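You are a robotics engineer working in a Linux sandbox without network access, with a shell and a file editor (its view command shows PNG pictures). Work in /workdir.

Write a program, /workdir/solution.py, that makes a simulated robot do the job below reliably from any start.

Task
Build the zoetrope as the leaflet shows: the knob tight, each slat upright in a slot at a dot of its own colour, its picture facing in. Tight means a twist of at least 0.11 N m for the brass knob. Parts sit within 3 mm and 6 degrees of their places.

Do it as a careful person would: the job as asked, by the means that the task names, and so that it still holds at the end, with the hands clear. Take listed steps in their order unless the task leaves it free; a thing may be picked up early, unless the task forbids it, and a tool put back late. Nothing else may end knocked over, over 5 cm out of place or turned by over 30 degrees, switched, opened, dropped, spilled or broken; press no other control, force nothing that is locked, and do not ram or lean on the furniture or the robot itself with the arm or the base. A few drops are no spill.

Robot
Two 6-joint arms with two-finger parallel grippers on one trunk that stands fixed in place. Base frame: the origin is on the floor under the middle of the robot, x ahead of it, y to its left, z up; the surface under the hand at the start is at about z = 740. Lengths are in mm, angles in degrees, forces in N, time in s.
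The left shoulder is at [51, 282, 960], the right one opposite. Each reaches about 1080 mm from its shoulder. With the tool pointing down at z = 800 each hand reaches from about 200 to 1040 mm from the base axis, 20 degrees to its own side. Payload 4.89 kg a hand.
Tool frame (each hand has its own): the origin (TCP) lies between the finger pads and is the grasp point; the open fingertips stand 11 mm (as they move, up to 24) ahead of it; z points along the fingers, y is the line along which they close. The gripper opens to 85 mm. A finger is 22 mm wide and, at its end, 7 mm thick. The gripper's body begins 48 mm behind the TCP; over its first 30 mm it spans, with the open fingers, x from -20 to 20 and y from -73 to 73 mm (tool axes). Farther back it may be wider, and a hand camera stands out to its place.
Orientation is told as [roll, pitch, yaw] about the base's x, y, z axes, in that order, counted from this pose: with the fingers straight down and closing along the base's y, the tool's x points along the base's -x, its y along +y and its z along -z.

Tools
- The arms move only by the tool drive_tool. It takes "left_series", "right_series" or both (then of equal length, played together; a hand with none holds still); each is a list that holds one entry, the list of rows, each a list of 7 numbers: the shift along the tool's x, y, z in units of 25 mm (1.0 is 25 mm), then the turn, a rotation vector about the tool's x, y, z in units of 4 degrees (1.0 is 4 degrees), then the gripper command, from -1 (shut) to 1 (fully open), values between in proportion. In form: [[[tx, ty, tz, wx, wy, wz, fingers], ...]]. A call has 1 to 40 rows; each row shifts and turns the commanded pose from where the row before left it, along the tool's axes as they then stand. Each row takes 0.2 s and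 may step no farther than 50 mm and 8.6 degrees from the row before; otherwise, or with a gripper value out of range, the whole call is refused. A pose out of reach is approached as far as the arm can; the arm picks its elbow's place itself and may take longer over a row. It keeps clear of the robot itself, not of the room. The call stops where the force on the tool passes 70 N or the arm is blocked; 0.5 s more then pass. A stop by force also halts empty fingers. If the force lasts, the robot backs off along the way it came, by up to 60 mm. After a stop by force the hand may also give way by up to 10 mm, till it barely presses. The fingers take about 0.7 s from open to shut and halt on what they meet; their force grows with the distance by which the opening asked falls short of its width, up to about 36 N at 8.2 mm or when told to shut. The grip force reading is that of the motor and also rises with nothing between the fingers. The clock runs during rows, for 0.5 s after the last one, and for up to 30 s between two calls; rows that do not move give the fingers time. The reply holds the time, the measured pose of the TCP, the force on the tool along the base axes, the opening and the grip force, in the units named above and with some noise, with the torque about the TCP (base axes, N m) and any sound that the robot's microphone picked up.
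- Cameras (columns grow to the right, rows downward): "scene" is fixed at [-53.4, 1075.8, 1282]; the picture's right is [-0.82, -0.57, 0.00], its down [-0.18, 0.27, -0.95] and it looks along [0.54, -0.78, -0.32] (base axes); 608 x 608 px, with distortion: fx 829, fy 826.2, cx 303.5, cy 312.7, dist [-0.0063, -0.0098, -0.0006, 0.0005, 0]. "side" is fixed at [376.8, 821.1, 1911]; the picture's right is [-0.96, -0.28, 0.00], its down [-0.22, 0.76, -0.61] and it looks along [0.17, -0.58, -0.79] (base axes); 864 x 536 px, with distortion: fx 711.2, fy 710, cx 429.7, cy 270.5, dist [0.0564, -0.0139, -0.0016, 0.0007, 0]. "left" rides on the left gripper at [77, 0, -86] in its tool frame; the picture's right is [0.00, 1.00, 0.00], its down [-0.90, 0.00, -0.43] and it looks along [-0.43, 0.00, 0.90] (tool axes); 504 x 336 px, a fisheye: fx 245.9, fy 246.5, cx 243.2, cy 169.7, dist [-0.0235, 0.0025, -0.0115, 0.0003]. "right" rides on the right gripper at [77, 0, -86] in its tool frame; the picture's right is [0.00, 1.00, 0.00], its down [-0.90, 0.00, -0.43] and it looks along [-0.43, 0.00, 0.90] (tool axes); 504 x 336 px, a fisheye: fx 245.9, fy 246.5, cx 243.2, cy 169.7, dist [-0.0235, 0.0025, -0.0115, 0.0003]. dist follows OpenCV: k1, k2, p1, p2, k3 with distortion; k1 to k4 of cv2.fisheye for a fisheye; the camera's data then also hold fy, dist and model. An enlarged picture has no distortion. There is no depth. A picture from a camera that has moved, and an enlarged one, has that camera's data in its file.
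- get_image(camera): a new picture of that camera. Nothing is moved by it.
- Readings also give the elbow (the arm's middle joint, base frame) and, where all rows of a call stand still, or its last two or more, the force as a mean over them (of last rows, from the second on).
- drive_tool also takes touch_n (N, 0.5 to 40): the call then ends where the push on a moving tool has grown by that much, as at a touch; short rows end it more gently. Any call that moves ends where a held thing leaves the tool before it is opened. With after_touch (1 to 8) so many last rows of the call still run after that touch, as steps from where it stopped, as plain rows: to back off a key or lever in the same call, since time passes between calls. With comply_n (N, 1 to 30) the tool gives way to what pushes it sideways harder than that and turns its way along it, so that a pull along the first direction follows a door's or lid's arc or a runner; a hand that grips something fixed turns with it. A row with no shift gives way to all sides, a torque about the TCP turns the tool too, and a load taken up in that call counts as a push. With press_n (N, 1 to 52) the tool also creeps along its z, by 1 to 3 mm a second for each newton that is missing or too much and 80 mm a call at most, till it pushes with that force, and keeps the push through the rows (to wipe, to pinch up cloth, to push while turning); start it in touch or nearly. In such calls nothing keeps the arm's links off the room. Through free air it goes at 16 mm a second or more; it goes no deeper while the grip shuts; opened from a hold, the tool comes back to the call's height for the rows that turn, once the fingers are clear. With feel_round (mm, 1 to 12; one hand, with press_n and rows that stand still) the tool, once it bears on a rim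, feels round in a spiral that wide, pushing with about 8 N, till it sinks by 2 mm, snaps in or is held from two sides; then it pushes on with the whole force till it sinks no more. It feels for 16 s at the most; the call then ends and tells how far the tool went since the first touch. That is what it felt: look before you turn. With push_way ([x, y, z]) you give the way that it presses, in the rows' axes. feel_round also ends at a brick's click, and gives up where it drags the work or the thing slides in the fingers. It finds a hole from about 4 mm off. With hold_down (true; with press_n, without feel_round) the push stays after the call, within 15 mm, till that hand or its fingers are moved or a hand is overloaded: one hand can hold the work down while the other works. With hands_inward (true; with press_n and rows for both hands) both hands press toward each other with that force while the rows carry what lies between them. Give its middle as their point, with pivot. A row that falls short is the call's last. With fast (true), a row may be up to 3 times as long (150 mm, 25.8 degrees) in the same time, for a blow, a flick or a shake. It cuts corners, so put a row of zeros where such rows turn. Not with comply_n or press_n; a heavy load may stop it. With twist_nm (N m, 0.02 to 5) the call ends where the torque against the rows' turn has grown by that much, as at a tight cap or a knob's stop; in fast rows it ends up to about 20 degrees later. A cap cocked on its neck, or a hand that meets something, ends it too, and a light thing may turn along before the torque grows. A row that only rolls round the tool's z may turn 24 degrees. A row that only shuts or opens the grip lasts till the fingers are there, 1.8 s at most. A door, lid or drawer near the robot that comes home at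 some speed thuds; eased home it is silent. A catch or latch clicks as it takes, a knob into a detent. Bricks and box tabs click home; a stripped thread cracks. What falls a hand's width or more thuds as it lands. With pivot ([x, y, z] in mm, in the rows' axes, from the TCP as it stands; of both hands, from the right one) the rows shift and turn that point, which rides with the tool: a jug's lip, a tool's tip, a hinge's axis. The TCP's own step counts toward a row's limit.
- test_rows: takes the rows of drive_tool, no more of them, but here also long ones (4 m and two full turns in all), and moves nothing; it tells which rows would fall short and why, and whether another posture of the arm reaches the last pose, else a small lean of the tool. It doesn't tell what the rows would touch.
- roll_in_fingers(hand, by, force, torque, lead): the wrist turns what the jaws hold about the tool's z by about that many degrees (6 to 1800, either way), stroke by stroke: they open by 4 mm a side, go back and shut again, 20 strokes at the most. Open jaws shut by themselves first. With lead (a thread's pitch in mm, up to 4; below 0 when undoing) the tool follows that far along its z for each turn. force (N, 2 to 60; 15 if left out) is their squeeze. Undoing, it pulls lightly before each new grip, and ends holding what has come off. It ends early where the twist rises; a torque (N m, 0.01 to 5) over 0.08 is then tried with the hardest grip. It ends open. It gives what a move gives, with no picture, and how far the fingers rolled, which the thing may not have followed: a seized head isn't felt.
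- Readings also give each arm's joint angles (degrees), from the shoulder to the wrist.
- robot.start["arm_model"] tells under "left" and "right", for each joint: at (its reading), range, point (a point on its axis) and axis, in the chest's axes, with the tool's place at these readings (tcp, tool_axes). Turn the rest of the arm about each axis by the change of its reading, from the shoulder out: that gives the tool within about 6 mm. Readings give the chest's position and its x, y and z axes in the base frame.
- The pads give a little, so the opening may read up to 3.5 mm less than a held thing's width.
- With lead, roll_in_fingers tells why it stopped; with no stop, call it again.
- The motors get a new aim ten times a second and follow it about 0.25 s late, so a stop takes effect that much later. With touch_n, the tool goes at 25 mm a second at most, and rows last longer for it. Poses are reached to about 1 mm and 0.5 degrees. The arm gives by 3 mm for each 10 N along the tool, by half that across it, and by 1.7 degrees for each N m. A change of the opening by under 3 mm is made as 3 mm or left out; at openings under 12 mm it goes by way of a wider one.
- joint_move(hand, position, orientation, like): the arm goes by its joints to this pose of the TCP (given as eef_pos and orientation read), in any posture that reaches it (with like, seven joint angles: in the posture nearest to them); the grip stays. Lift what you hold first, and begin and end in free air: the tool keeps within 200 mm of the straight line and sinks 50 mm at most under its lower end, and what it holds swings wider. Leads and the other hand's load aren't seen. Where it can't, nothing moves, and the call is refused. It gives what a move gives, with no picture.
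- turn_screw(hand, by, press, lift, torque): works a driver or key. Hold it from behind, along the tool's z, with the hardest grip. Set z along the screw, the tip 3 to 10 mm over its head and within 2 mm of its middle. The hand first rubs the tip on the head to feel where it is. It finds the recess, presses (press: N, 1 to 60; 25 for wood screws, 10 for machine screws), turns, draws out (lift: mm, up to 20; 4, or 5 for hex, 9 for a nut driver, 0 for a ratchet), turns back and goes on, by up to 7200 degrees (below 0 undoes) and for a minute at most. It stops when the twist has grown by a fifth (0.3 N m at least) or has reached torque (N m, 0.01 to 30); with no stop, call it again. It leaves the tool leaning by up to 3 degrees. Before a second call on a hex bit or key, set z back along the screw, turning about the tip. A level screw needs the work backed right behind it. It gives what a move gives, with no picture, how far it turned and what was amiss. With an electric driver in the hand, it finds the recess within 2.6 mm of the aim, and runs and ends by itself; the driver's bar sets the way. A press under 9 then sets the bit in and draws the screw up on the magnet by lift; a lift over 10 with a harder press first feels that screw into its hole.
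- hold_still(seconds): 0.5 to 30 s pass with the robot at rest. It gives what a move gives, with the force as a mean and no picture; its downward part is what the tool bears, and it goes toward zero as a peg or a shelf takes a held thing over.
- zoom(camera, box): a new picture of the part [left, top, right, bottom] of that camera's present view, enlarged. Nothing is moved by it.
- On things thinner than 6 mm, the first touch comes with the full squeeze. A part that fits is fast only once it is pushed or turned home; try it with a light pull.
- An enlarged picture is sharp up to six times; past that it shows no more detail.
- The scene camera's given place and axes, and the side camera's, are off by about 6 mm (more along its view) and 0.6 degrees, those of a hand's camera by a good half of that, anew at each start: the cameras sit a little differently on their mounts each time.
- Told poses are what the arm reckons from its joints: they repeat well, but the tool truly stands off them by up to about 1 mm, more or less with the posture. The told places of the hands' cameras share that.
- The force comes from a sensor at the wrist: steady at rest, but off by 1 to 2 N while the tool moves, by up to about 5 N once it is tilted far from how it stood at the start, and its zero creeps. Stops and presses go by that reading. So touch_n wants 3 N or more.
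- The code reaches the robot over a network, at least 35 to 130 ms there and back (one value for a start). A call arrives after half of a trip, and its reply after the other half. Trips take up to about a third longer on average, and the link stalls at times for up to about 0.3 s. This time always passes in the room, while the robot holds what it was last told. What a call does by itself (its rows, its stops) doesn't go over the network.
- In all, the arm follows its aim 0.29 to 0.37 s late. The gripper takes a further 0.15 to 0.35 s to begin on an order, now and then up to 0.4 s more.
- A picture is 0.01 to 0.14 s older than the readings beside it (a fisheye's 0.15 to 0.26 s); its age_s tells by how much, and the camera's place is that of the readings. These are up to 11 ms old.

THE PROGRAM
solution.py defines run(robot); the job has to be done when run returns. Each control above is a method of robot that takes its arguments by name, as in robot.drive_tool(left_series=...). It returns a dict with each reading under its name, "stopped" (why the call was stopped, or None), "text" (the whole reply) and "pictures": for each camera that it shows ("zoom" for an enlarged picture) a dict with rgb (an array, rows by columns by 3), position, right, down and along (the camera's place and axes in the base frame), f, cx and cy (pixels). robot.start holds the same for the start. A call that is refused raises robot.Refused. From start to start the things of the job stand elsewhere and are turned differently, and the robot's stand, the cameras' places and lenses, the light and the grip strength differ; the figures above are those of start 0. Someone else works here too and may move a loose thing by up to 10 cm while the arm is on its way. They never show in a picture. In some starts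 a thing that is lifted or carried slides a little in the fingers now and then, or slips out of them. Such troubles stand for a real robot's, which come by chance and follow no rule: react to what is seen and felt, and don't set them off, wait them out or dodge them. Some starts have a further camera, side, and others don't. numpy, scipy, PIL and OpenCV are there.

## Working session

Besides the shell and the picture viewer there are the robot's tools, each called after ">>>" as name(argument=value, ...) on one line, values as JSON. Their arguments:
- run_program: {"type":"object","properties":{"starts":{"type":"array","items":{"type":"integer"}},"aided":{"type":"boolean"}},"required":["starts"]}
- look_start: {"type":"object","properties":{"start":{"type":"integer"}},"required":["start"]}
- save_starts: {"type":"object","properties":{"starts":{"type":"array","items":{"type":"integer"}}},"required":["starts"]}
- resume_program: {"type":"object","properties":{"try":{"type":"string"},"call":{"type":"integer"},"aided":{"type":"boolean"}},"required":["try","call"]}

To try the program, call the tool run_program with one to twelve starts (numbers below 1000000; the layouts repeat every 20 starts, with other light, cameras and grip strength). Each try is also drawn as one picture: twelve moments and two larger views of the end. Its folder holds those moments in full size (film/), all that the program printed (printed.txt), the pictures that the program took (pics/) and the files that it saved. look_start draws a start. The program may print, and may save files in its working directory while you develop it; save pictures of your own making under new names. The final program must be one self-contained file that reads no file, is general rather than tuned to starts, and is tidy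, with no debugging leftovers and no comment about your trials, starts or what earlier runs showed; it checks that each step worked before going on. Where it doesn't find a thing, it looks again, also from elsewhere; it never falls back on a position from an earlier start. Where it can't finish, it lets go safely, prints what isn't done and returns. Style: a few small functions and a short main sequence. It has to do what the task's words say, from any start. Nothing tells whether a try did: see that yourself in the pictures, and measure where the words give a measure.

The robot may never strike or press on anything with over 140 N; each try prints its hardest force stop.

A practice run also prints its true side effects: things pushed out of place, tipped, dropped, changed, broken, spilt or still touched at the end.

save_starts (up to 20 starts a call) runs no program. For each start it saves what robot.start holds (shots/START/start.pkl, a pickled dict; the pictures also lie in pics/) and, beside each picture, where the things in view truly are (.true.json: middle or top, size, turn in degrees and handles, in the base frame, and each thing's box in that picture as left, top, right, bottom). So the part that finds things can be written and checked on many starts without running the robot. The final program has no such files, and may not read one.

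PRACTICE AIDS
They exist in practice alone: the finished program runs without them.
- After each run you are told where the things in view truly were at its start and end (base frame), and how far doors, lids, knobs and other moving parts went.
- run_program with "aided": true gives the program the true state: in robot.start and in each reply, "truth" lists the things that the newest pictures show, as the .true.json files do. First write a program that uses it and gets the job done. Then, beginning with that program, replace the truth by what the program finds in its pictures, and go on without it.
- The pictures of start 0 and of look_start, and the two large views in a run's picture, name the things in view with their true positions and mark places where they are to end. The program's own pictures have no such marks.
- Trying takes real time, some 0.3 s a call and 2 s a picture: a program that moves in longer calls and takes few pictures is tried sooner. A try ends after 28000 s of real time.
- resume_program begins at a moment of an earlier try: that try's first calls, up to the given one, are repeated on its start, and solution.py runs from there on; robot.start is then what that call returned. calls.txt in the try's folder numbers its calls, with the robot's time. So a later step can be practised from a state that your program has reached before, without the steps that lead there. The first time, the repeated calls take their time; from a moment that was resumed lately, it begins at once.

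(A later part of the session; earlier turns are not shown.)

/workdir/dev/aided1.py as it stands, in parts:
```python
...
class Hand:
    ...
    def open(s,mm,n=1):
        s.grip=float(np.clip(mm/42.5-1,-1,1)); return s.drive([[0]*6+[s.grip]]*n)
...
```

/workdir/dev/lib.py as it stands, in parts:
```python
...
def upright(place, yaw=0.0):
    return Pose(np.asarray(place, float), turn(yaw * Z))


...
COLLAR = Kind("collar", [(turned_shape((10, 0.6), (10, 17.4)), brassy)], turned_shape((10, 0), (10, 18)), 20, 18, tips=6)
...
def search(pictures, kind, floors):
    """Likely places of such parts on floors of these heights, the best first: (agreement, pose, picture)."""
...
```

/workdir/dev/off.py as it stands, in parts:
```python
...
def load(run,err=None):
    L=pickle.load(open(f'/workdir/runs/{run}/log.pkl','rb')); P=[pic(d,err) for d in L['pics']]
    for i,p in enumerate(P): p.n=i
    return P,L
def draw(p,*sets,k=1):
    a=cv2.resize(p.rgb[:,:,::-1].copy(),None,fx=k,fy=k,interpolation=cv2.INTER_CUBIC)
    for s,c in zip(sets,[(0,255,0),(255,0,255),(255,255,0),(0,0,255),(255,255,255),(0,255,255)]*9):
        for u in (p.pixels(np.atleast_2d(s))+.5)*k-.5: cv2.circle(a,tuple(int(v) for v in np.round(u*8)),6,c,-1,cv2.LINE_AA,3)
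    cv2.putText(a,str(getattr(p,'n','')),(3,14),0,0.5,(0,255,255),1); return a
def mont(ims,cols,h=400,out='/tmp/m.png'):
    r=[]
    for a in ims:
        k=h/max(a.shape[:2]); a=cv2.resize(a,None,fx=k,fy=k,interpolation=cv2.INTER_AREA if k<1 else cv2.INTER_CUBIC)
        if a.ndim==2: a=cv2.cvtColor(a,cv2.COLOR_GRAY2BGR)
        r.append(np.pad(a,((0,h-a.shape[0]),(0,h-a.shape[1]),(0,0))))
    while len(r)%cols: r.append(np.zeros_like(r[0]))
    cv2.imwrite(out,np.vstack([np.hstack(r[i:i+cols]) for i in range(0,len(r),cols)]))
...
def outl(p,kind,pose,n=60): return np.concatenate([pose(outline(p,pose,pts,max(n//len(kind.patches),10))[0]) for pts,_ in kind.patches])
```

>>> run_program(starts=[41,42,43,45,46,47,48,50,51,53,55,59], aided=true)

```text
start 41: the program ran to its end; ended at 253 s after 108 calls; force stops 0; side effects: none; picture: runs/020_start41/film.png
truly, at the start (base frame, mm): brass collar middle [818.0, -99.0, 758.0], turned -159.0 degrees; ball bearing middle [575.0, 200.0, 760.0], turned -90.0 degrees; ball bearing middle [575.0, 262.0, 760.0], turned -90.0 degrees; thick nylon washer middle [575.0, 322.0, 760.0], turned -90.0 degrees; black drum disc middle [714.0, -345.0, 770.0], turned -92.0 degrees; red slat middle [805.0, 211.0, 788.0], turned -90.0 degrees; orange slat middle [575.0, -162.0, 788.0], turned -90.0 degrees; yellow slat middle [715.0, 277.0, 788.0], turned -90.0 degrees; green slat middle [575.0, -360.0, 788.0], turned -90.0 degrees; blue slat middle [805.0, 343.0, 788.0], turned -90.0 degrees; purple slat middle [715.0, 145.0, 788.0], turned -90.0 degrees; red slat middle [575.0, -228.0, 788.0], turned -90.0 degrees; orange slat middle [715.0, 343.0, 788.0], turned -90.0 degrees; yellow slat middle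 [805.0, 277.0, 788.0], turned -90.0 degrees; green slat middle [715.0, 211.0, 788.0], turned -90.0 degrees; blue slat middle [805.0, 145.0, 788.0], turned -90.0 degrees
truly, at the end (base frame, mm): brass collar middle [689.0, -9.0, 792.0], turned -155.0 degrees; ball bearing middle [575.0, 200.0, 760.0], turned -90.0 degrees; ball bearing middle [575.0, 262.0, 760.0], turned -90.0 degrees; thick nylon washer middle [575.0, 322.0, 760.0], turned -90.0 degrees; black drum disc middle [714.0, -345.0, 770.0], turned -92.0 degrees; red slat middle [805.0, 211.0, 788.0], turned -90.0 degrees; orange slat middle [575.0, -162.0, 788.0], turned -90.0 degrees; yellow slat middle [715.0, 277.0, 788.0], turned -90.0 degrees; green slat middle [575.0, -360.0, 788.0], turned -90.0 degrees; blue slat middle [805.0, 343.0, 788.0], turned -90.0 degrees; purple slat middle [715.0, 145.0, 788.0], turned -90.0 degrees; red slat middle [575.0, -228.0, 788.0], turned -90.0 degrees; orange slat middle [715.0, 343.0, 788.0], turned -90.0 degrees; yellow slat middle [805.0, 277.0, 788.0], turned -90.0 degrees; green slat middle [715.0, 211.0, 788.0], turned -90.0 degrees; blue slat middle [805.0, 145.0, 788.0], turned -90.0 degrees
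Checking whether it fell on to the spindle: the collar slipped out of the fingers
Not done: the collar is not seated: its top is 8 mm off, so the later steps were left out

start 42: the program ran to its end; ended at 2881 s after 1263 calls; force stops 0; side effects: none; picture: runs/020_start42/film.png
truly, at the start (base frame, mm): brass collar middle [737.0, -214.0, 758.0], turned 164.0 degrees; ball bearing middle [625.0, 150.0, 760.0], turned -90.0 degrees; ball bearing middle [625.0, 212.0, 760.0], turned -90.0 degrees; thick nylon washer middle [625.0, 272.0, 760.0], turned -90.0 degrees; black drum disc middle [811.0, -408.0, 769.0], turned -37.0 degrees; red slat middle [855.0, 161.0, 788.0], turned -90.0 degrees; orange slat middle [625.0, -212.0, 788.0], turned -90.0 degrees; yellow slat middle [765.0, 227.0, 788.0], turned -90.0 degrees; green slat middle [625.0, -410.0, 788.0], turned -90.0 degrees; blue slat middle [855.0, 293.0, 788.0], turned -90.0 degrees; purple slat middle [765.0, 95.0, 788.0], turned -90.0 degrees; red slat middle [625.0, -278.0, 788.0], turned -90.0 degrees; orange slat middle [765.0, 293.0, 788.0], turned -90.0 degrees; yellow slat middle [855.0, 227.0, 788.0], turned -90.0 degrees; green slat middle [765.0, 161.0, 788.0], turned -90.0 degrees; blue slat middle [855.0, 95.0, 788.0], turned -90.0 degrees
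truly, at the end (base frame, mm): brass collar middle [740.0, -60.0, 784.0], turned 169.0 degrees; ball bearing middle [740.0, -60.0, 828.0], turned -107.0 degrees; ball bearing middle [740.0, -60.0, 797.0], turned -91.0 degrees; thick nylon washer middle [740.0, -60.0, 837.0], turned -122.0 degrees; black drum disc middle [740.0, -60.0, 812.0], turned -17.0 degrees; red slat middle [717.0, -132.0, 841.0], turned 163.0 degrees; orange slat middle [798.0, -7.0, 841.0], turned -47.0 degrees; yellow slat middle [665.0, -77.0, 841.0], turned 103.0 degrees; green slat middle [666.0, -36.0, 840.0], turned 73.0 degrees; blue slat middle [792.0, -117.0, 841.0], turned -137.0 degrees; purple slat middle [723.0, 16.0, 840.0], turned 13.0 degrees; red slat middle [763.0, 13.0, 840.0], turned -17.0 degrees; orange slat middle [682.0, -113.0, 841.0], turned 133.0 degrees; yellow slat middle [817.0, -43.0, 841.0], turned -77.0 degrees; green slat middle [816.0, -84.0, 841.0], turned -107.0 degrees; blue slat middle [687.0, -3.0, 840.0], turned -137.0 degrees
Leaving a slot for later: the fingers missed the blue slat
Leaving a slot for later: the fingers missed the blue slat
The zoetrope is built.

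start 43: the program ran to its end; ended at 1401 s after 623 calls; force stops 0; side effects: none; picture: runs/020_start43/film.png
truly, at the start (base frame, mm): brass collar middle [524.0, -208.0, 758.0], turned 11.0 degrees; ball bearing middle [525.0, 100.0, 760.0], turned -90.0 degrees; ball bearing middle [525.0, 162.0, 760.0], turned -90.0 degrees; thick nylon washer middle [525.0, 222.0, 760.0], turned -90.0 degrees; black drum disc middle [688.0, -448.0, 770.0], turned -54.0 degrees; red slat middle [755.0, 111.0, 788.0], turned -90.0 degrees; orange slat middle [525.0, -262.0, 788.0], turned -90.0 degrees; yellow slat middle [665.0, 177.0, 788.0], turned -90.0 degrees; green slat middle [525.0, -460.0, 788.0], turned -90.0 degrees; blue slat middle [755.0, 243.0, 788.0], turned -90.0 degrees; purple slat middle [665.0, 45.0, 788.0], turned -90.0 degrees; red slat middle [525.0, -328.0, 788.0], turned -90.0 degrees; orange slat middle [665.0, 243.0, 788.0], turned -90.0 degrees; yellow slat middle [755.0, 177.0, 788.0], turned -90.0 degrees; green slat middle [665.0, 111.0, 788.0], turned -90.0 degrees; blue slat middle [755.0, 45.0, 788.0], turned -90.0 degrees
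truly, at the end (base frame, mm): brass collar middle [640.0, -109.0, 784.0], turned -63.0 degrees; ball bearing middle [640.0, -110.0, 828.0], turned -107.0 degrees; ball bearing middle [640.0, -110.0, 797.0], turned -75.0 degrees; thick nylon washer middle [640.0, -109.0, 837.0], turned -105.0 degrees; black drum disc middle [640.0, -109.0, 812.0], turned 43.0 degrees; red slat middle [588.0, -54.0, 841.0], turned 43.0 degrees; orange slat middle [658.0, -186.0, 841.0], turned -167.0 degrees; yellow slat middle [662.0, -34.0, 841.0], turned -17.0 degrees; green slat middle [585.0, -162.0, 841.0], turned 133.0 degrees; blue slat middle [566.0, -127.0, 841.0], turned 103.0 degrees; purple slat middle [717.0, -132.0, 841.0], turned -107.0 degrees; red slat middle [695.0, -168.0, 841.0], turned -137.0 degrees; orange slat middle [622.0, -34.0, 841.0], turned 13.0 degrees; yellow slat middle [618.0, -184.0, 841.0], turned 163.0 degrees; green slat middle [696.0, -56.0, 841.0], turned -47.0 degrees; blue slat middle [718.0, -91.0, 841.0], turned -77.0 degrees
The zoetrope is built.

start 45: the program ran to its end; ended at 2325 s after 1010 calls; force stops 0; side effects: none; picture: runs/020_start45/film.png
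truly, at the start (base frame, mm): brass collar middle [656.0, 74.0, 758.0], turned 175.0 degrees; ball bearing middle [675.0, 200.0, 760.0], turned -90.0 degrees; ball bearing middle [675.0, 262.0, 760.0], turned -90.0 degrees; thick nylon washer middle [675.0, 322.0, 760.0], turned -90.0 degrees; black drum disc middle [792.0, -190.0, 771.0], turned 180.0 degrees; red slat middle [905.0, 211.0, 788.0], turned -90.0 degrees; orange slat middle [675.0, -162.0, 788.0], turned -90.0 degrees; yellow slat middle [815.0, 277.0, 788.0], turned -90.0 degrees; green slat middle [675.0, -360.0, 788.0], turned -90.0 degrees; blue slat middle [905.0, 343.0, 788.0], turned -90.0 degrees; purple slat middle [815.0, 145.0, 788.0], turned -90.0 degrees; red slat middle [675.0, -228.0, 788.0], turned -90.0 degrees; orange slat middle [815.0, 343.0, 788.0], turned -90.0 degrees; yellow slat middle [905.0, 277.0, 788.0], turned -90.0 degrees; green slat middle [815.0, 211.0, 788.0], turned -90.0 degrees; blue slat middle [905.0, 145.0, 788.0], turned -90.0 degrees
truly, at the end (base frame, mm): brass collar middle [791.0, -10.0, 784.0], turned 174.0 degrees; ball bearing middle [790.0, -10.0, 797.0], turned -104.0 degrees; ball bearing middle [790.0, -10.0, 828.0], turned -108.0 degrees; thick nylon washer middle [791.0, -10.0, 837.0], turned -110.0 degrees; black drum disc middle [791.0, -10.0, 812.0], turned 42.0 degrees; red slat middle [739.0, 48.0, 841.0], turned 42.0 degrees; orange slat middle [806.0, -87.0, 841.0], turned -168.0 degrees; yellow slat middle [816.0, 64.0, 841.0], turned -18.0 degrees; green slat middle [732.0, -62.0, 841.0], turned 132.0 degrees; blue slat middle [714.0, -26.0, 841.0], turned 101.0 degrees; purple slat middle [717.0, 15.0, 841.0], turned 71.0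 degrees; red slat middle [842.0, -69.0, 841.0], turned -139.0 degrees; orange slat middle [766.0, 227.0, 766.0], turned 151.0 degrees; yellow slat middle [766.0, -85.0, 841.0], turned 162.0 degrees; green slat middle [849.0, 41.0, 841.0], turned -49.0 degrees; blue slat middle [867.0, 5.0, 841.0], turned -78.0 degrees
Leaving a slot for later: the orange slat is not where it was seen
Leaving a slot for later: the orange slat is not where it was seen
Leaving a slot for later: the orange slat is not where it was seen
Not done: a orange slat is not in its slot

start 46: the program ran to its end; ended at 1594 s after 747 calls; force stops 0; side effects: none; picture: runs/020_start46/film.png
truly, at the start (base frame, mm): brass collar middle [828.0, 33.0, 758.0], turned 104.0 degrees; ball bearing middle [575.0, 200.0, 760.0], turned -90.0 degrees; ball bearing middle [575.0, 262.0, 760.0], turned -90.0 degrees; thick nylon washer middle [575.0, 322.0, 760.0], turned -90.0 degrees; black drum disc middle [721.0, -372.0, 768.0], turned 67.0 degrees; red slat middle [805.0, 211.0, 788.0], turned -90.0 degrees; orange slat middle [575.0, -162.0, 788.0], turned -90.0 degrees; yellow slat middle [715.0, 277.0, 788.0], turned -90.0 degrees; green slat middle [575.0, -360.0, 788.0], turned -90.0 degrees; blue slat middle [805.0, 343.0, 788.0], turned -90.0 degrees; purple slat middle [715.0, 145.0, 788.0], turned -90.0 degrees; red slat middle [575.0, -228.0, 788.0], turned -90.0 degrees; orange slat middle [715.0, 343.0, 788.0], turned -90.0 degrees; yellow slat middle [805.0, 277.0, 788.0], turned -90.0 degrees; green slat middle [715.0, 211.0, 788.0], turned -90.0 degrees; blue slat middle [805.0, 145.0, 788.0], turned -90.0 degrees
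truly, at the end (base frame, mm): brass collar middle [690.0, -10.0, 784.0], turned 84.0 degrees; ball bearing middle [690.0, -10.0, 797.0], turned -106.0 degrees; ball bearing middle [690.0, -10.0, 828.0], turned -123.0 degrees; thick nylon washer middle [690.0, -10.0, 837.0], turned -118.0 degrees; black drum disc middle [690.0, -10.0, 812.0], turned 175.0 degrees; red slat middle [684.0, -87.0, 841.0], turned 175.0 degrees; orange slat middle [735.0, 54.0, 841.0], turned -35.0 degrees; yellow slat middle [620.0, -44.0, 841.0], turned 115.0 degrees; green slat middle [770.0, -17.0, 841.0], turned -95.0 degrees; blue slat middle [626.0, 34.0, 840.0], turned 55.0 degrees; purple slat middle [656.0, 62.0, 840.0], turned 25.0 degrees; red slat middle [696.0, 68.0, 841.0], turned -5.0 degrees; orange slat middle [646.0, -74.0, 841.0], turned 145.0 degrees; yellow slat middle [761.0, 23.0, 841.0], turned -65.0 degrees; green slat middle [612.0, -4.0, 841.0], turned 85.0 degrees; blue slat middle [755.0, -55.0, 841.0], turned -125.0 degrees
The zoetrope is built.

start 47: the program ran to its end; ended at 2098 s after 903 calls; force stops 0; side effects: none; picture: runs/020_start47/film.png
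truly, at the start (base frame, mm): brass collar middle [575.0, -170.0, 758.0], turned -149.0 degrees; ball bearing middle [625.0, 200.0, 760.0], turned -90.0 degrees; ball bearing middle [625.0, 262.0, 760.0], turned -90.0 degrees; thick nylon washer middle [625.0, 322.0, 760.0], turned -90.0 degrees; black drum disc middle [848.0, -310.0, 771.0], turned 102.0 degrees; red slat middle [855.0, 211.0, 788.0], turned -90.0 degrees; orange slat middle [625.0, -162.0, 788.0], turned -90.0 degrees; yellow slat middle [765.0, 277.0, 788.0], turned -90.0 degrees; green slat middle [625.0, -360.0, 788.0], turned -90.0 degrees; blue slat middle [855.0, 343.0, 788.0], turned -90.0 degrees; purple slat middle [765.0, 145.0, 788.0], turned -90.0 degrees; red slat middle [625.0, -228.0, 788.0], turned -90.0 degrees; orange slat middle [765.0, 343.0, 788.0], turned -90.0 degrees; yellow slat middle [855.0, 277.0, 788.0], turned -90.0 degrees; green slat middle [765.0, 211.0, 788.0], turned -90.0 degrees; blue slat middle [855.0, 145.0, 788.0], turned -90.0 degrees
truly, at the end (base frame, mm): brass collar middle [740.0, -10.0, 784.0], turned -151.0 degrees; ball bearing middle [740.0, -10.0, 828.0], turned -107.0 degrees; ball bearing middle [740.0, -10.0, 797.0], turned -121.0 degrees; thick nylon washer middle [740.0, -10.0, 837.0], turned -120.0 degrees; black drum disc middle [740.0, -9.0, 812.0], turned 134.0 degrees; red slat middle [682.0, -65.0, 841.0], turned 134.0 degrees; orange slat middle [663.0, -28.0, 841.0], turned 104.0 degrees; yellow slat middle [667.0, 11.0, 841.0], turned 74.0 degrees; green slat middle [686.0, 47.0, 841.0], turned 44.0 degrees; blue slat middle [758.0, -83.0, 841.0], turned -166.0 degrees; purple slat middle [718.0, -86.0, 841.0], turned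 164.0 degrees; red slat middle [795.0, 43.0, 841.0], turned -46.0 degrees; orange slat middle [816.0, 9.0, 841.0], turned -76.0 degrees; yellow slat middle [815.0, -31.0, 841.0], turned -106.0 degrees; green slat middle [794.0, -65.0, 841.0], turned -136.0 degrees; blue slat middle [721.0, 66.0, 841.0], turned 14.0 degrees
Leaving a slot for later: the red slat is not where it was seen
The zoetrope is built.

start 48: the program ran to its end; ended at 1362 s after 628 calls; force stops 0; side effects: none; picture: runs/020_start48/film.png
truly, at the start (base frame, mm): brass collar middle [791.0, 184.0, 758.0], turned 151.0 degrees; ball bearing middle [525.0, 200.0, 760.0], turned -90.0 degrees; ball bearing middle [525.0, 262.0, 760.0], turned -90.0 degrees; thick nylon washer middle [525.0, 322.0, 760.0], turned -90.0 degrees; black drum disc middle [648.0, -229.0, 772.0], turned -103.0 degrees; red slat middle [755.0, 211.0, 788.0], turned -90.0 degrees; orange slat middle [525.0, -162.0, 788.0], turned -90.0 degrees; yellow slat middle [665.0, 277.0, 788.0], turned -90.0 degrees; green slat middle [525.0, -360.0, 788.0], turned -90.0 degrees; blue slat middle [755.0, 343.0, 788.0], turned -90.0 degrees; purple slat middle [665.0, 145.0, 788.0], turned -90.0 degrees; red slat middle [525.0, -228.0, 788.0], turned -90.0 degrees; orange slat middle [665.0, 343.0, 788.0], turned -90.0 degrees; yellow slat middle [755.0, 277.0, 788.0], turned -90.0 degrees; green slat middle [665.0, 211.0, 788.0], turned -90.0 degrees; blue slat middle [755.0, 145.0, 788.0], turned -90.0 degrees
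truly, at the end (base frame, mm): brass collar middle [640.0, -10.0, 784.0], turned 117.0 degrees; ball bearing middle [640.0, -10.0, 797.0], turned -105.0 degrees; ball bearing middle [640.0, -10.0, 828.0], turned -123.0 degrees; thick nylon washer middle [640.0, -10.0, 837.0], turned -125.0 degrees; black drum disc middle [640.0, -10.0, 812.0], turned -76.0 degrees; red slat middle [714.0, 8.0, 841.0], turned -76.0 degrees; orange slat middle [715.0, -32.0, 841.0], turned -106.0 degrees; yellow slat middle [585.0, 45.0, 841.0], turned 44.0 degrees; green slat middle [621.0, 64.0, 841.0], turned 14.0 degrees; blue slat middle [618.0, -87.0, 841.0], turned 164.0 degrees; purple slat middle [696.0, 45.0, 841.0], turned -46.0 degrees; red slat middle [564.0, -30.0, 841.0], turned 104.0 degrees; orange slat middle [565.0, 10.0, 841.0], turned 74.0 degrees; yellow slat middle [694.0, -65.0, 841.0], turned -136.0 degrees; green slat middle [660.0, -86.0, 841.0], turned -166.0 degrees; blue slat middle [660.0, 63.0, 841.0], turned -16.0 degrees
The zoetrope is built.

start 50: the program ran to its end; ended at 1622 s after 708 calls; force stops 0; side effects: none; picture: runs/020_start50/film.png
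truly, at the start (base frame, mm): brass collar middle [823.0, 68.0, 758.0], turned -124.0 degrees; ball bearing middle [625.0, 150.0, 760.0], turned -90.0 degrees; ball bearing middle [625.0, 212.0, 760.0], turned -90.0 degrees; thick nylon washer middle [625.0, 272.0, 760.0], turned -90.0 degrees; black drum disc middle [830.0, -232.0, 770.0], turned -88.0 degrees; red slat middle [855.0, 161.0, 788.0], turned -90.0 degrees; orange slat middle [625.0, -212.0, 788.0], turned -90.0 degrees; yellow slat middle [765.0, 227.0, 788.0], turned -90.0 degrees; green slat middle [625.0, -410.0, 788.0], turned -90.0 degrees; blue slat middle [855.0, 293.0, 788.0], turned -90.0 degrees; purple slat middle [765.0, 95.0, 788.0], turned -90.0 degrees; red slat middle [625.0, -278.0, 788.0], turned -90.0 degrees; orange slat middle [765.0, 293.0, 788.0], turned -90.0 degrees; yellow slat middle [855.0, 227.0, 788.0], turned -90.0 degrees; green slat middle [765.0, 161.0, 788.0], turned -90.0 degrees; blue slat middle [855.0, 95.0, 788.0], turned -90.0 degrees
truly, at the end (base frame, mm): brass collar middle [740.0, -60.0, 784.0], turned -164.0 degrees; ball bearing middle [740.0, -60.0, 828.0], turned -106.0 degrees; ball bearing middle [741.0, -60.0, 797.0], turned -121.0 degrees; thick nylon washer middle [740.0, -60.0, 837.0], turned -124.0 degrees; black drum disc middle [741.0, -60.0, 812.0], turned -137.0 degrees; red slat middle [687.0, -2.0, 840.0], turned 43.0 degrees; orange slat middle [757.0, -138.0, 841.0], turned -167.0 degrees; yellow slat middle [717.0, -136.0, 841.0], turned 163.0 degrees; green slat middle [682.0, -114.0, 840.0], turned 133.0 degrees; blue slat middle [815.0, -43.0, 842.0], turned -77.0 degrees; purple slat middle [664.0, -36.0, 840.0], turned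 73.0 degrees; red slat middle [793.0, -117.0, 841.0], turned -137.0 degrees; orange slat middle [724.0, 15.0, 841.0], turned 13.0 degrees; yellow slat middle [763.0, 13.0, 841.0], turned -17.0 degrees; green slat middle [798.0, -7.0, 842.0], turned -47.0 degrees; blue slat middle [666.0, -76.0, 840.0], turned 103.0 degrees
The zoetrope is built.

start 51: the program ran to its end; ended at 1561 s after 687 calls; force stops 0; side effects: none; picture: runs/020_start51/film.png
truly, at the start (base frame, mm): brass collar middle [764.0, 275.0, 758.0], turned 172.0 degrees; ball bearing middle [575.0, 200.0, 760.0], turned -90.0 degrees; ball bearing middle [575.0, 262.0, 760.0], turned -90.0 degrees; thick nylon washer middle [575.0, 322.0, 760.0], turned -90.0 degrees; black drum disc middle [780.0, -289.0, 772.0], turned -22.0 degrees; red slat middle [805.0, 211.0, 788.0], turned -90.0 degrees; orange slat middle [575.0, -162.0, 788.0], turned -90.0 degrees; yellow slat middle [715.0, 277.0, 788.0], turned -90.0 degrees; green slat middle [575.0, -360.0, 788.0], turned -90.0 degrees; blue slat middle [805.0, 343.0, 788.0], turned -90.0 degrees; purple slat middle [715.0, 145.0, 788.0], turned -90.0 degrees; red slat middle [575.0, -228.0, 788.0], turned -90.0 degrees; orange slat middle [715.0, 343.0, 788.0], turned -90.0 degrees; yellow slat middle [805.0, 277.0, 788.0], turned -90.0 degrees; green slat middle [715.0, 211.0, 788.0], turned -90.0 degrees; blue slat middle [805.0, 145.0, 788.0], turned -90.0 degrees
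truly, at the end (base frame, mm): brass collar middle [690.0, -9.0, 784.0], turned 149.0 degrees; ball bearing middle [690.0, -10.0, 797.0], turned -106.0 degrees; ball bearing middle [690.0, -10.0, 828.0], turned -122.0 degrees; thick nylon washer middle [690.0, -9.0, 837.0], turned -124.0 degrees; black drum disc middle [690.0, -10.0, 812.0], turned 13.0 degrees; red slat middle [708.0, -88.0, 841.0], turned -167.0 degrees; orange slat middle [713.0, 65.0, 841.0], turned -17.0 degrees; yellow slat middle [634.0, -63.0, 841.0], turned 133.0 degrees; green slat middle [615.0, -28.0, 841.0], turned 103.0 degrees; blue slat middle [767.0, -33.0, 841.0], turned -107.0 degrees; purple slat middle [638.0, 47.0, 841.0], turned 43.0 degrees; red slat middle [673.0, 64.0, 841.0], turned 13.0 degrees; orange slat middle [668.0, -85.0, 841.0], turned 163.0 degrees; yellow slat middle [746.0, 42.0, 841.0], turned -47.0 degrees; green slat middle [767.0, 8.0, 841.0], turned -77.0 degrees; blue slat middle [616.0, 13.0, 841.0], turned 73.0 degrees
The zoetrope is built.

start 53: the program ran to its end; ended at 1512 s after 669 calls; force stops 0; side effects: none; picture: runs/020_start53/film.png
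truly, at the start (base frame, mm): brass collar middle [734.0, 115.0, 758.0], turned 82.0 degrees; ball bearing middle [475.0, 150.0, 760.0], turned -90.0 degrees; ball bearing middle [475.0, 212.0, 760.0], turned -90.0 degrees; thick nylon washer middle [475.0, 272.0, 760.0], turned -90.0 degrees; black drum disc middle [673.0, -298.0, 772.0], turned -12.0 degrees; red slat middle [705.0, 161.0, 788.0], turned -90.0 degrees; orange slat middle [475.0, -212.0, 788.0], turned -90.0 degrees; yellow slat middle [615.0, 227.0, 788.0], turned -90.0 degrees; green slat middle [475.0, -410.0, 788.0], turned -90.0 degrees; blue slat middle [705.0, 293.0, 788.0], turned -90.0 degrees; purple slat middle [615.0, 95.0, 788.0], turned -90.0 degrees; red slat middle [475.0, -278.0, 788.0], turned -90.0 degrees; orange slat middle [615.0, 293.0, 788.0], turned -90.0 degrees; yellow slat middle [705.0, 227.0, 788.0], turned -90.0 degrees; green slat middle [615.0, 161.0, 788.0], turned -90.0 degrees; blue slat middle [705.0, 95.0, 788.0], turned -90.0 degrees
truly, at the end (base frame, mm): brass collar middle [590.0, -60.0, 784.0], turned 56.0 degrees; ball bearing middle [590.0, -60.0, 828.0], turned -106.0 degrees; ball bearing middle [590.0, -60.0, 797.0], turned -106.0 degrees; thick nylon washer middle [590.0, -60.0, 837.0], turned -124.0 degrees; black drum disc middle [590.0, -60.0, 812.0], turned -1.0 degrees; red slat middle [592.0, 18.0, 841.0], turned -1.0 degrees; orange slat middle [550.0, -127.0, 841.0], turned 149.0 degrees; yellow slat middle [661.0, -22.0, 841.0], turned -61.0 degrees; green slat middle [512.0, -59.0, 841.0], turned 89.0 degrees; blue slat middle [523.0, -20.0, 841.0], turned 59.0 degrees; purple slat middle [629.0, -130.0, 841.0], turned -151.0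 degrees; red slat middle [589.0, -138.0, 841.0], turned 179.0 degrees; orange slat middle [631.0, 6.0, 841.0], turned -31.0 degrees; yellow slat middle [522.0, -98.0, 841.0], turned 119.0 degrees; green slat middle [666.0, -62.0, 841.0], turned -91.0 degrees; blue slat middle [659.0, -102.0, 841.0], turned -121.0 degrees
The zoetrope is built.

start 55: the program ran to its end; ended at 446 s after 194 calls; force stops 0; side effects: none; picture: runs/020_start55/film.png
truly, at the start (base frame, mm): brass collar middle [791.0, 330.0, 758.0], turned -91.0 degrees; ball bearing middle [525.0, 250.0, 760.0], turned -90.0 degrees; ball bearing middle [525.0, 312.0, 760.0], turned -90.0 degrees; thick nylon washer middle [525.0, 372.0, 760.0], turned -90.0 degrees; black drum disc middle [684.0, -304.0, 769.0], turned -117.0 degrees; red slat middle [755.0, 261.0, 788.0], turned -90.0 degrees; orange slat middle [525.0, -112.0, 788.0], turned -90.0 degrees; yellow slat middle [665.0, 327.0, 788.0], turned -90.0 degrees; green slat middle [525.0, -310.0, 788.0], turned -90.0 degrees; blue slat middle [755.0, 393.0, 788.0], turned -90.0 degrees; purple slat middle [665.0, 195.0, 788.0], turned -90.0 degrees; red slat middle [525.0, -178.0, 788.0], turned -90.0 degrees; orange slat middle [665.0, 393.0, 788.0], turned -90.0 degrees; yellow slat middle [755.0, 327.0, 788.0], turned -90.0 degrees; green slat middle [665.0, 261.0, 788.0], turned -90.0 degrees; blue slat middle [755.0, 195.0, 788.0], turned -90.0 degrees
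truly, at the end (base frame, mm): brass collar middle [791.0, 330.0, 758.0], turned -91.0 degrees; ball bearing middle [525.0, 250.0, 760.0], turned -90.0 degrees; ball bearing middle [525.0, 312.0, 760.0], turned -90.0 degrees; thick nylon washer middle [525.0, 372.0, 760.0], turned -90.0 degrees; black drum disc middle [684.0, -304.0, 769.0], turned -117.0 degrees; red slat middle [755.0, 261.0, 788.0], turned -90.0 degrees; orange slat middle [525.0, -112.0, 788.0], turned -90.0 degrees; yellow slat middle [665.0, 327.0, 788.0], turned -90.0 degrees; green slat middle [525.0, -310.0, 788.0], turned -90.0 degrees; blue slat middle [755.0, 393.0, 788.0], turned -90.0 degrees; purple slat middle [665.0, 195.0, 788.0], turned -90.0 degrees; red slat middle [525.0, -178.0, 788.0], turned -90.0 degrees; orange slat middle [665.0, 393.0, 788.0], turned -90.0 degrees; yellow slat middle [755.0, 327.0, 788.0], turned -90.0 degrees; green slat middle [665.0, 261.0, 788.0], turned -90.0 degrees; blue slat middle [755.0, 195.0, 788.0], turned -90.0 degrees
Not done: the fingers missed the collar, so the later steps were left out

start 59: the program ran to its end; ended at 1427 s after 631 calls; force stops 0; side effects: none; picture: runs/020_start59/film.png
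truly, at the start (base frame, mm): brass collar middle [586.0, 94.0, 758.0], turned -59.0 degrees; ball bearing middle [625.0, 250.0, 760.0], turned -90.0 degrees; ball bearing middle [625.0, 312.0, 760.0], turned -90.0 degrees; thick nylon washer middle [625.0, 372.0, 760.0], turned -90.0 degrees; black drum disc middle [823.0, -280.0, 771.0], turned -168.0 degrees; red slat middle [855.0, 261.0, 788.0], turned -90.0 degrees; orange slat middle [625.0, -112.0, 788.0], turned -90.0 degrees; yellow slat middle [765.0, 327.0, 788.0], turned -90.0 degrees; green slat middle [625.0, -310.0, 788.0], turned -90.0 degrees; blue slat middle [855.0, 393.0, 788.0], turned -90.0 degrees; purple slat middle [765.0, 195.0, 788.0], turned -90.0 degrees; red slat middle [625.0, -178.0, 788.0], turned -90.0 degrees; orange slat middle [765.0, 393.0, 788.0], turned -90.0 degrees; yellow slat middle [855.0, 327.0, 788.0], turned -90.0 degrees; green slat middle [765.0, 261.0, 788.0], turned -90.0 degrees; blue slat middle [855.0, 195.0, 788.0], turned -90.0 degrees
truly, at the end (base frame, mm): brass collar middle [739.0, 40.0, 784.0], turned -51.0 degrees; ball bearing middle [740.0, 40.0, 797.0], turned -115.0 degrees; ball bearing middle [740.0, 40.0, 828.0], turned -107.0 degrees; thick nylon washer middle [740.0, 40.0, 837.0], turned -110.0 degrees; black drum disc middle [740.0, 40.0, 812.0], turned 132.0 degrees; red slat middle [796.0, 91.0, 841.0], turned -48.0 degrees; orange slat middle [664.0, 23.0, 841.0], turned 102.0 degrees; yellow slat middle [665.0, 64.0, 841.0], turned 72.0 degrees; green slat middle [687.0, 97.0, 841.0], turned 42.0 degrees; blue slat middle [757.0, -36.0, 841.0], turned -168.0 degrees; purple slat middle [764.0, 115.0, 841.0], turned -18.0 degrees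; red slat middle [681.0, -14.0, 841.0], turned 132.0 degrees; orange slat middle [816.0, 57.0, 841.0], turned -78.0 degrees; yellow slat middle [814.0, 16.0, 841.0], turned -108.0 degrees; green slat middle [791.0, -17.0, 841.0], turned -138.0 degrees; blue slat middle [723.0, 117.0, 841.0], turned 12.0 degrees
The zoetrope is built.
```

```bash
cd /workdir
for r in runs/020_*; do echo "== $r"; grep -h 'TROUBLE\|DOUBT\|left the tool' $r/debug.txt | sed -E 's/ +\. ([lr]) ([0-9]+) rows ([^[]*)(\[[^]]*\]).*(in row [0-9]+).*/ DROP \1 \2 \3\4 \5/; s/TROUBLE [a-z_]* the //' | cut -c1-80 | head -12 | tr '\n' ';'; echo; done
```

```text
== runs/020_start41
220.1 DROP r 14 {'touch_n': 5.0, 'comply_n': 2} [690.9, -8.6, 819.7] in row 6;
== runs/020_start42
1383.7 DOUBTFUL slot 8 0.19;1393.0 DOUBTFUL slot 8 0.12;1418.9 DROP l 6  [854.7, 95.3, 975.3] in row 5;1418.9 slat slipped out of the fingers;1493.8 DOUBTFUL slot 8 0.15;1527.7 fingers missed the blue slat;1601.8 DOUBTFUL slot 8 0.19;1635.7 fingers missed the blue slat;1645.2 DOUBTFUL slot 8 0.19;1654.1 blue slat is not where it was seen;1727.6 DOUBTFUL slot 8 0.19;1761.4 fingers missed the blue slat;
== runs/020_start43

== runs/020_start45
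1087.7 purple slat is not where it was seen;1229.5 DROP l 35  [786.8, 154.0, 974.3] in row 23;1229.5 slat slipped out of the fingers;1336.3 orange slat is not where it was seen;1353.9 orange slat is not where it was seen;1390.7 orange slat is not where it was seen;1469.2 orange slat is not where it was seen;1480.7 orange slat is not where it was seen;1497.2 orange slat is not where it was seen;1775.5 orange slat is not where it was seen;1856.7 DOUBTFUL slot 7 0.04;1860.0 orange slat is not where it was seen;
== runs/020_start46
1340.3 DROP l 6  [715.2, 210.8, 974.8] in row 6;1340.3 slat slipped out of the fingers;
== runs/020_start47
266.0 bearing is not where it was seen;864.8 DROP l 6  [854.9, 210.9, 971.1] in row 5;864.8 slat slipped out of the fingers;1280.8 red slat is not where it was seen;1298.6 red slat is not where it was seen;1309.8 red slat is not where it was seen;1394.9 red slat is not where it was seen;1413.3 red slat is not where it was seen;1495.2 red slat is not where it was seen;1513.1 red slat is not where it was seen;1551.5 DROP r 6  [626.2, -161.7, 972.0] in row 5;1551.5 slat slipped out of the fingers;
== runs/020_start48
1201.8 DOUBTFUL slot 7 0.15;1210.5 DOUBTFUL slot 7 0.21;1256.5 DOUBTFUL slot 7 0.21;1256.5 DOUBTFUL slot 8 0.2;1265.2 DOUBTFUL slot 6 0.19;1265.2 DOUBTFUL slot 7 0.14;1265.2 DOUBTFUL slot 8 0.15;1310.6 DOUBTFUL slot 7 0.21;1310.6 DOUBTFUL slot 8 0.17;1312.4 DOUBTFUL slot 7 0.21;1312.4 DOUBTFUL slot 8 0.21;1357.1 DOUBTFUL slot 6 0.21;
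== runs/020_start50
349.2 fingers missed the disc;
== runs/020_start51
1024.0 DROP l 6  [805.5, 145.5, 970.6] in row 5;1024.0 slat slipped out of the fingers;
== runs/020_start53
201.2 fingers missed the collar;279.8 left hand cannot look at [1016.  -35.  758.];
== runs/020_start55
200.8 fingers missed the collar;282.4 collar is not where it was seen;310.1 collar is not where it was seen;323.1 collar is not where it was seen;330.5 collar is not where it was seen;412.9 collar is not where it was seen;441.5 fingers missed the collar;
== runs/020_start59
1256.5 DOUBTFUL slot 7 0.15;1325.7 DOUBTFUL slot 7 0.13;1325.7 DOUBTFUL slot 8 0.15;1373.4 DOUBTFUL slot 7 0.21;1373.4 DOUBTFUL slot 8 0.13;1375.4 DOUBTFUL slot 8 0.2;1422.4 DOUBTFUL slot 7 0.21;
```

```bash
cd /workdir; cat > dev/slides.py <<'E'
import re,sys,glob
for r in sorted(glob.glob('/workdir/runs/%s*'%sys.argv[1])):
    out=[];g=None
    for l in open(r+'/debug.txt'):
        if ' HELD ' in l:
            m=re.search(r'HELD (\w+) (.*) off \[(.*)\]',l); v=[float(x) for x in m.group(3).split()]
            if m.group(1)=='gripped' or g is None: g=v
            elif max(map(abs,g))<30 and max(abs(a-b) for a,b in zip(g,v))>2.2: out.append('%s:%s'%(m.group(2).split()[0],[round(a-b) for a,b in zip(v,g)])); g=v
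    s=[float(re.search(r'\) (\S+) of',l).group(1)) for l in open(r+'/debug.txt') if ' sunk ' in l and 'slat' in l]
    print(r[-7:],out,' '.join('%.0f'%x for x in s))
E
python dev/slides.py 020
```

```text
start41 [] 
start42 ['purple:[0, 1, 5]'] 13 9 9 -3 9 13 12 13 6 6 -6 7 13 13 13 13 9 9 -3 9 14
start43 [] 12 13 13 14 13 13 13 13 13 14 14 14
start45 [] 13 14 11 13 14 14 14 14 14 13 13
start46 ['yellow:[0, 0, 4]'] 12 9 10 -2 0 -2 -0 -2 -0 -1 -0 -2 0 -1 2 -2 7 10 13 13 13 13 13 14 14 8 8 -4 8 14
start47 [] 13 13 13 10 14 14 14 12 14 14 14 7 -1 -3 -4 8
start48 [] 12 12 12 12 12 12 13 13 13 13 13 13
start50 [] 13 14 14 14 14 13 13 13 14 14 14 14
start51 [] 10 9 -2 9 13 13 13 13 13 14 14 13 13 13
start53 [] 12 13 13 13 13 12 12 12 13 12 13 13
start55 [] 
start59 [] 12 12 13 12 13 4 -6 4 14 13 13 14 14 14
```

```bash
cd /workdir; grep -A24 'take collar' runs/020_start41/debug.txt | grep -v '   pic' | cut -c1-250
```

```text
181.2 take collar room 46.24 yaw 18.1 [ 0.  0. 30.]
183.1    . r 1 rows  [784.8, -65.2, 920.6] [0.1, -0.5, -45.0] gap 33.3 F [0.3, -0.5, -0.2] T [0.06, 0.04, -0.01]  
184.0    . r 1 rows  [784.8, -65.2, 920.6] [0.1, -0.5, -45.0] gap 33.3 F [0.2, -0.5, 0.0] T [0.06, 0.02, -0.01]  
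187.7    . r 15 rows  [817.6, -97.7, 884.5] [0.0, -0.3, 18.1] gap 33.3 F [0.4, -0.4, -0.2] T [0.05, 0.05, 0.0]  
191.7    . r 16 rows {'touch_n': 5.0} [817.9, -97.7, 806.2] [0.0, -0.3, 18.1] gap 33.3 F [0.5, -0.1, 0.0] T [0.01, 0.08, 0.01]  
194.2    . r 9 rows {'touch_n': 5.0} [818.2, -97.6, 780.6] [0.0, -0.3, 18.1] gap 33.3 F [-0.1, -0.1, -0.1] T [0.02, -0.02, 0.02]  
194.2 before closing [-0.89 -0.34  0.  ] 0.98
195.9    . r 1 rows  [818.2, -97.6, 780.6] [0.0, -0.3, 18.1] gap 19.2 F [0.2, -0.4, 0.1] T [0.05, 0.01, 0.03]  
196.9    . r 1 rows  [818.2, -97.6, 780.6] [0.0, -0.3, 18.1] gap 19.2 F [0.5, -0.2, 0.3] T [0.04, 0.05, 0.02]  
196.9 HELD gripped brass collar off [-0.12 -1.27  1.  ] tilt 0 gap 19.2
198.9    . r 6 rows  [818.3, -97.6, 798.7] [0.0, -0.3, 18.1] gap 19.2 F [0.2, -0.4, -0.8] T [0.05, 0.03, -0.03]  
200.9    . r 6 rows  [817.2, -97.9, 975.7] [0.0, -0.3, 18.1] gap 19.2 F [0.3, 0.0, -0.7] T [-0.01, 0.04, -0.02]  
200.9 HELD lifted brass collar off [-0.21 -0.98  1.11] tilt 0 gap 19.2
203.6    . r 9 rows  [690.3, -8.4, 903.1] [-0.4, -0.6, 30.1] gap 19.2 F [0.5, -0.1, -0.4] T [0.01, 0.07, 0.01]  
204.9    . r 3 rows {'touch_n': 5.0} [690.6, -8.4, 892.2] [-0.4, -0.6, 30.1] gap 19.2 F [0.1, -0.2, -0.1] T [0.03, 0.03, 0.0]  
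209.7    . r 40 rows {'touch_n': 5.0, 'comply_n': 2} [690.2, -8.5, 871.7] [-0.4, -0.6, 30.1] gap 19.2 F [-0.1, -0.2, -1.1] T [0.01, 0.0, -0.02] stopped in row 21 (right hand): the force on the tool changed by as much as was asked; the commanded pose 
218.4    . r 40 rows {'touch_n': 5.0, 'comply_n': 2} [690.7, -8.6, 823.4] [0.1, -0.1, 30.1] gap 19.2 F [0.3, -0.2, -0.2] T [0.03, 0.04, 0.01]  
220.1    . r 14 rows {'touch_n': 5.0, 'comply_n': 2} [690.9, -8.6, 819.7] [0.1, -0.1, 30.1] gap 9.9 F [0.4, -0.3, 0.7] T [0.05, 0.01, 0.02] stopped in row 6 (right hand): the held thing left the tool; the commanded pose is now the measured one 
222.0    . r 6 rows  [690.8, -8.7, 849.2] [0.1, -0.1, 30.1] gap 9.9 F [0.5, -0.1, -3.8] T [0.01, 0.07, -0.02]  
224.4    . r 8 rows  [689.5, -8.5, 902.9] [0.1, 0.1, 23.1] gap 9.9 F [0.5, -0.2, -3.7] T [0.02, 0.06, 0.0]  
225.9    . r 1 rows  [689.4, -8.5, 903.0] [0.1, 0.1, 23.1] gap 13.3 F [0.5, -0.1, -0.4] T [0.01, 0.07, -0.01]  
226.9    . r 1 rows  [689.4, -8.5, 903.0] [0.1, 0.1, 23.1] gap 13.3 F [0.5, 0.1, 0.0] T [-0.02, 0.06, 0.0]  
233.2    . r 31 rows {'touch_n': 5.0} [689.6, -8.5, 825.1] [0.1, 0.1, 23.1] gap 13.3 F [0.4, -0.3, 0.8] T [0.01, 0.11, 0.03] stopped in row 29 (right hand): the force on the tool changed by as much as was asked; the commanded pose now  
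233.2 felt top 8.28 True
```

```bash
cd /workdir; grep -A12 'take collar' runs/020_start55/debug.txt | cut -c1-190 | head -34; grep -v '   \. ' runs/020_start55/debug.txt | grep 'collar\|knob' | cut -c1-150 | head -30
```

```text
185.7 take collar room 16.58 yaw 0.92 [ 0.  0. 30.]
187.8    . l 1 rows  [760.8, 360.2, 917.8] [-0.2, 0.0, -45.1] gap 33.5 F [-0.1, -0.1, 0.6] T [0.01, -0.01, 0.0]  
188.7    . l 1 rows  [760.8, 360.1, 917.8] [-0.2, 0.0, -45.1] gap 33.5 F [-0.2, -0.4, 0.5] T [0.05, -0.01, 0.01]  
192.0    . l 13 rows  [792.3, 329.3, 884.0] [-0.1, 0.1, 0.9] gap 33.5 F [-0.5, 0.2, -0.1] T [-0.03, -0.07, 0.01]  
196.2    . l 17 rows {'touch_n': 5.0} [792.6, 329.2, 804.1] [-0.1, 0.1, 0.9] gap 33.5 F [-0.3, -0.1, 0.2] T [0.01, -0.04, 0.01]  
198.7    . l 9 rows {'touch_n': 5.0} [792.5, 328.6, 779.0] [-0.1, 0.1, 0.9] gap 33.5 F [-0.4, -0.6, 0.0] T [0.07, -0.05, 0.03]  
198.7    pic 36 look<still_there<grab<take<bring_to_spindle
198.7 before closing [ 3.45 -2.26  0.  ] 0.12
200.8    . l 6 rows  [792.1, 328.8, 809.3] [-0.1, 0.1, 0.9] gap 33.5 F [-0.3, 0.5, -0.9] T [-0.08, -0.04, 0.0]  
200.8 TROUBLE thread the fingers missed the collar
202.6    . l 1 rows  [792.1, 328.8, 809.3] [-0.1, 0.1, 0.9] gap 85.3 F [-0.1, 0.3, -0.8] T [-0.04, 0.0, 0.0]  
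203.5    . l 1 rows  [792.1, 328.8, 809.3] [-0.1, 0.1, 0.9] gap 85.3 F [-0.1, 0.4, -0.9] T [-0.06, -0.01, 0.0]  
207.7    . l 17 rows  [404.5, 385.3, 1079.3] [-0.1, 0.0, -0.2] gap 85.3 F [-1.2, -0.5, -0.2] T [0.09, -0.16, 0.0]  
--
426.3 take collar room 7.36 yaw 5.93 [ 0.  0. 30.]
428.3    . l 1 rows  [754.2, 362.4, 935.4] [-0.1, 0.0, -44.8] gap 33.1 F [-0.4, 0.4, -0.6] T [-0.05, -0.06, 0.02]  
429.3    . l 1 rows  [754.2, 362.4, 935.4] [-0.1, 0.0, -44.8] gap 33.1 F [-0.5, 0.5, -0.4] T [-0.07, -0.07, 0.02]  
432.6    . l 13 rows  [791.5, 331.6, 884.9] [-0.5, 0.0, 6.1] gap 33.1 F [-0.7, 0.3, -0.2] T [-0.05, -0.11, 0.02]  
436.8    . l 17 rows {'touch_n': 5.0} [791.6, 331.6, 804.8] [-0.5, 0.0, 6.1] gap 33.1 F [-0.3, 0.0, -0.2] T [0.0, -0.05, 0.01]  
439.4    . l 9 rows {'touch_n': 5.0} [791.8, 331.4, 780.0] [-0.5, 0.0, 6.1] gap 33.1 F [-0.2, 0.1, 0.4] T [-0.01, -0.02, 0.01]  
439.4    pic 79 look<still_there<grab<take<bring_to_spindle
439.4 before closing [ 2.1  -1.51  0.01] 0.1
441.5    . l 6 rows  [791.5, 331.3, 810.0] [-0.5, 0.0, 6.1] gap 33.1 F [-0.1, -1.0, -0.7] T [0.14, 0.01, 0.01]  
441.5 TROUBLE thread the fingers missed the collar
445.9    . l 18 rows  [400.7, 523.0, 1080.6] [0.3, 0.1, -0.1] gap 33.1 F [-0.4, 0.5, 0.0] T [-0.07, -0.06, 0.02]  
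     knob [623. 222. 749.] 0 
     collar [792. 333. 749.] 0
178.1 confirm collar [791.42 329.85 749.14] 0.72
185.7 measure collar [791.13 330.28 748.74] tilt 0.0 yaw 0.92 [0.93 0.99] [0. 0. 0. 0. 0. 0.]
185.7 take collar room 16.58 yaw 0.92 [ 0.  0. 30.]
200.8 TROUBLE thread the fingers missed the collar
     knob [626. 216. 749.] 0 
     collar [790. 330. 749.] 0
     collar [793. 332. 744.] 0 
     collar [ 688. -365.  744.] 0 
     collar [ 718. -354.  744.] 0
282.4 confirm collar [791.97 319.51 760.65] 0.41
282.4 TROUBLE thread the collar is not where it was seen
288.9 confirm collar [794.21 321.09 756.48] 0.7
310.1 TROUBLE thread the collar is not where it was seen
323.1 confirm collar [ 694.71 -364.35  741.73] 0.34
323.1 TROUBLE thread the collar is not where it was seen
330.5 confirm collar [ 718.26 -362.05  753.35] 0.18
330.5 TROUBLE thread the collar is not where it was seen
     knob [627. 216. 749.] 0 
     collar [791. 330. 749.] 0
     collar [789. 327. 771.] 0 
     collar [ 651. -252.  744.] 0 
     collar [1042.  192.  753.] 90
412.9 confirm collar [790.73 319.7  761.7 ] 0.4
412.9 TROUBLE thread the collar is not where it was seen
419.3 confirm collar [785.95 329.75 765.27] 0.72
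426.3 measure collar [791.3  330.35 748.94] tilt 0.29 yaw 5.93 [0.94 0.99] [0. 0. 0. 0. 0. 0.]
426.3 take collar room 7.36 yaw 5.93 [ 0.  0. 30.]
441.5 TROUBLE thread the fingers missed the collar
```

```bash
cd /workdir; grep -A12 'felt top 8.28' runs/020_start41/debug.txt | cut -c1-260; grep 'pic' runs/020_start55/debug.txt | grep -n 'confirm\|still' | cut -c1-60 | tr '\n' ';'; cat > /tmp/t.py <<'E'
import sys; sys.path.insert(0,'/workdir/dev'); from off import *
P,L=load('020_start55'); ims=[]
idx=[i for i,p in enumerate(P) if i>30 and ('confirm' in p.tag or 'still' in p.tag)]
for i in idx[:4]+idx[-3:]+[34]:
    ims.append(draw(P[i],outl(P[i],COLLAR,upright([791,330,749]),30)))
mont(ims,4,360)
E
python /tmp/t.py
```

```text
233.2 felt top 8.28 True
236.4    . r 12 rows {'press_n': 30} [689.6, -8.3, 824.8] [0.0, -0.1, 23.1] gap 13.5 F [-6.5, -3.8, 29.8] T [-0.15, 0.31, 0.02]  
236.4 pressed collar 7.98 [-6.5 -3.8 29.8]
239.5    . r 12 rows {'press_n': 30} [689.7, -8.2, 824.8] [0.0, -0.1, 23.1] gap 13.5 F [-6.2, -3.5, 29.8] T [-0.14, 0.26, 0.01]  
239.5 pressed collar 7.98 [-6.2 -3.5 29.8]
242.7    . r 12 rows {'press_n': 30} [689.9, -8.1, 824.8] [0.0, -0.2, 23.1] gap 13.5 F [-5.9, -3.3, 29.6] T [-0.12, 0.24, 0.03]  
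242.7 pressed collar 7.98 [-5.9 -3.3 29.6]
245.8    . r 12 rows {'press_n': 30} [690.0, -8.1, 824.8] [0.0, -0.3, 23.1] gap 13.5 F [-3.8, -2.5, 29.6] T [-0.12, 0.26, 0.03]  
245.8 pressed collar 7.98 [-3.8 -2.5 29.6]
247.5    . r 5 rows  [689.1, -8.6, 826.9] [-0.1, 0.1, 23.0] gap 13.3 F [0.6, 0.2, -0.3] T [-0.04, 0.09, 0.01]  
252.5    . r 21 rows  [399.3, -524.6, 1079.1] [0.0, -0.3, 0.1] gap 13.3 F [0.4, 0.4, -0.6] T [-0.06, 0.07, 0.0]  
13:77.2    pic 12 look<view<confirm<examine<calibrate_on;23:126.7    pic 22 look<view<confirm<examine<calibrate_on;34:178.1    pic 33 look<view<confirm<examine<bring_to_spindl;37:198.7    pic 36 look<still_there<grab<take<bring_to_spind;51:282.4    pic 50 look<view<confirm<examine<bring_to_spindl;53:288.9    pic 52 look<view<confirm<examine<bring_to_spindl;59:323.1    pic 58 look<view<confirm<examine<bring_to_spindl;61:330.5    pic 60 look<view<confirm<examine<bring_to_spindl;75:412.9    pic 74 look<view<confirm<examine<bring_to_spindl;77:419.3    pic 76 look<view<confirm<examine<bring_to_spindl;80:439.4    pic 79 look<still_there<grab<take<bring_to_spind;
```

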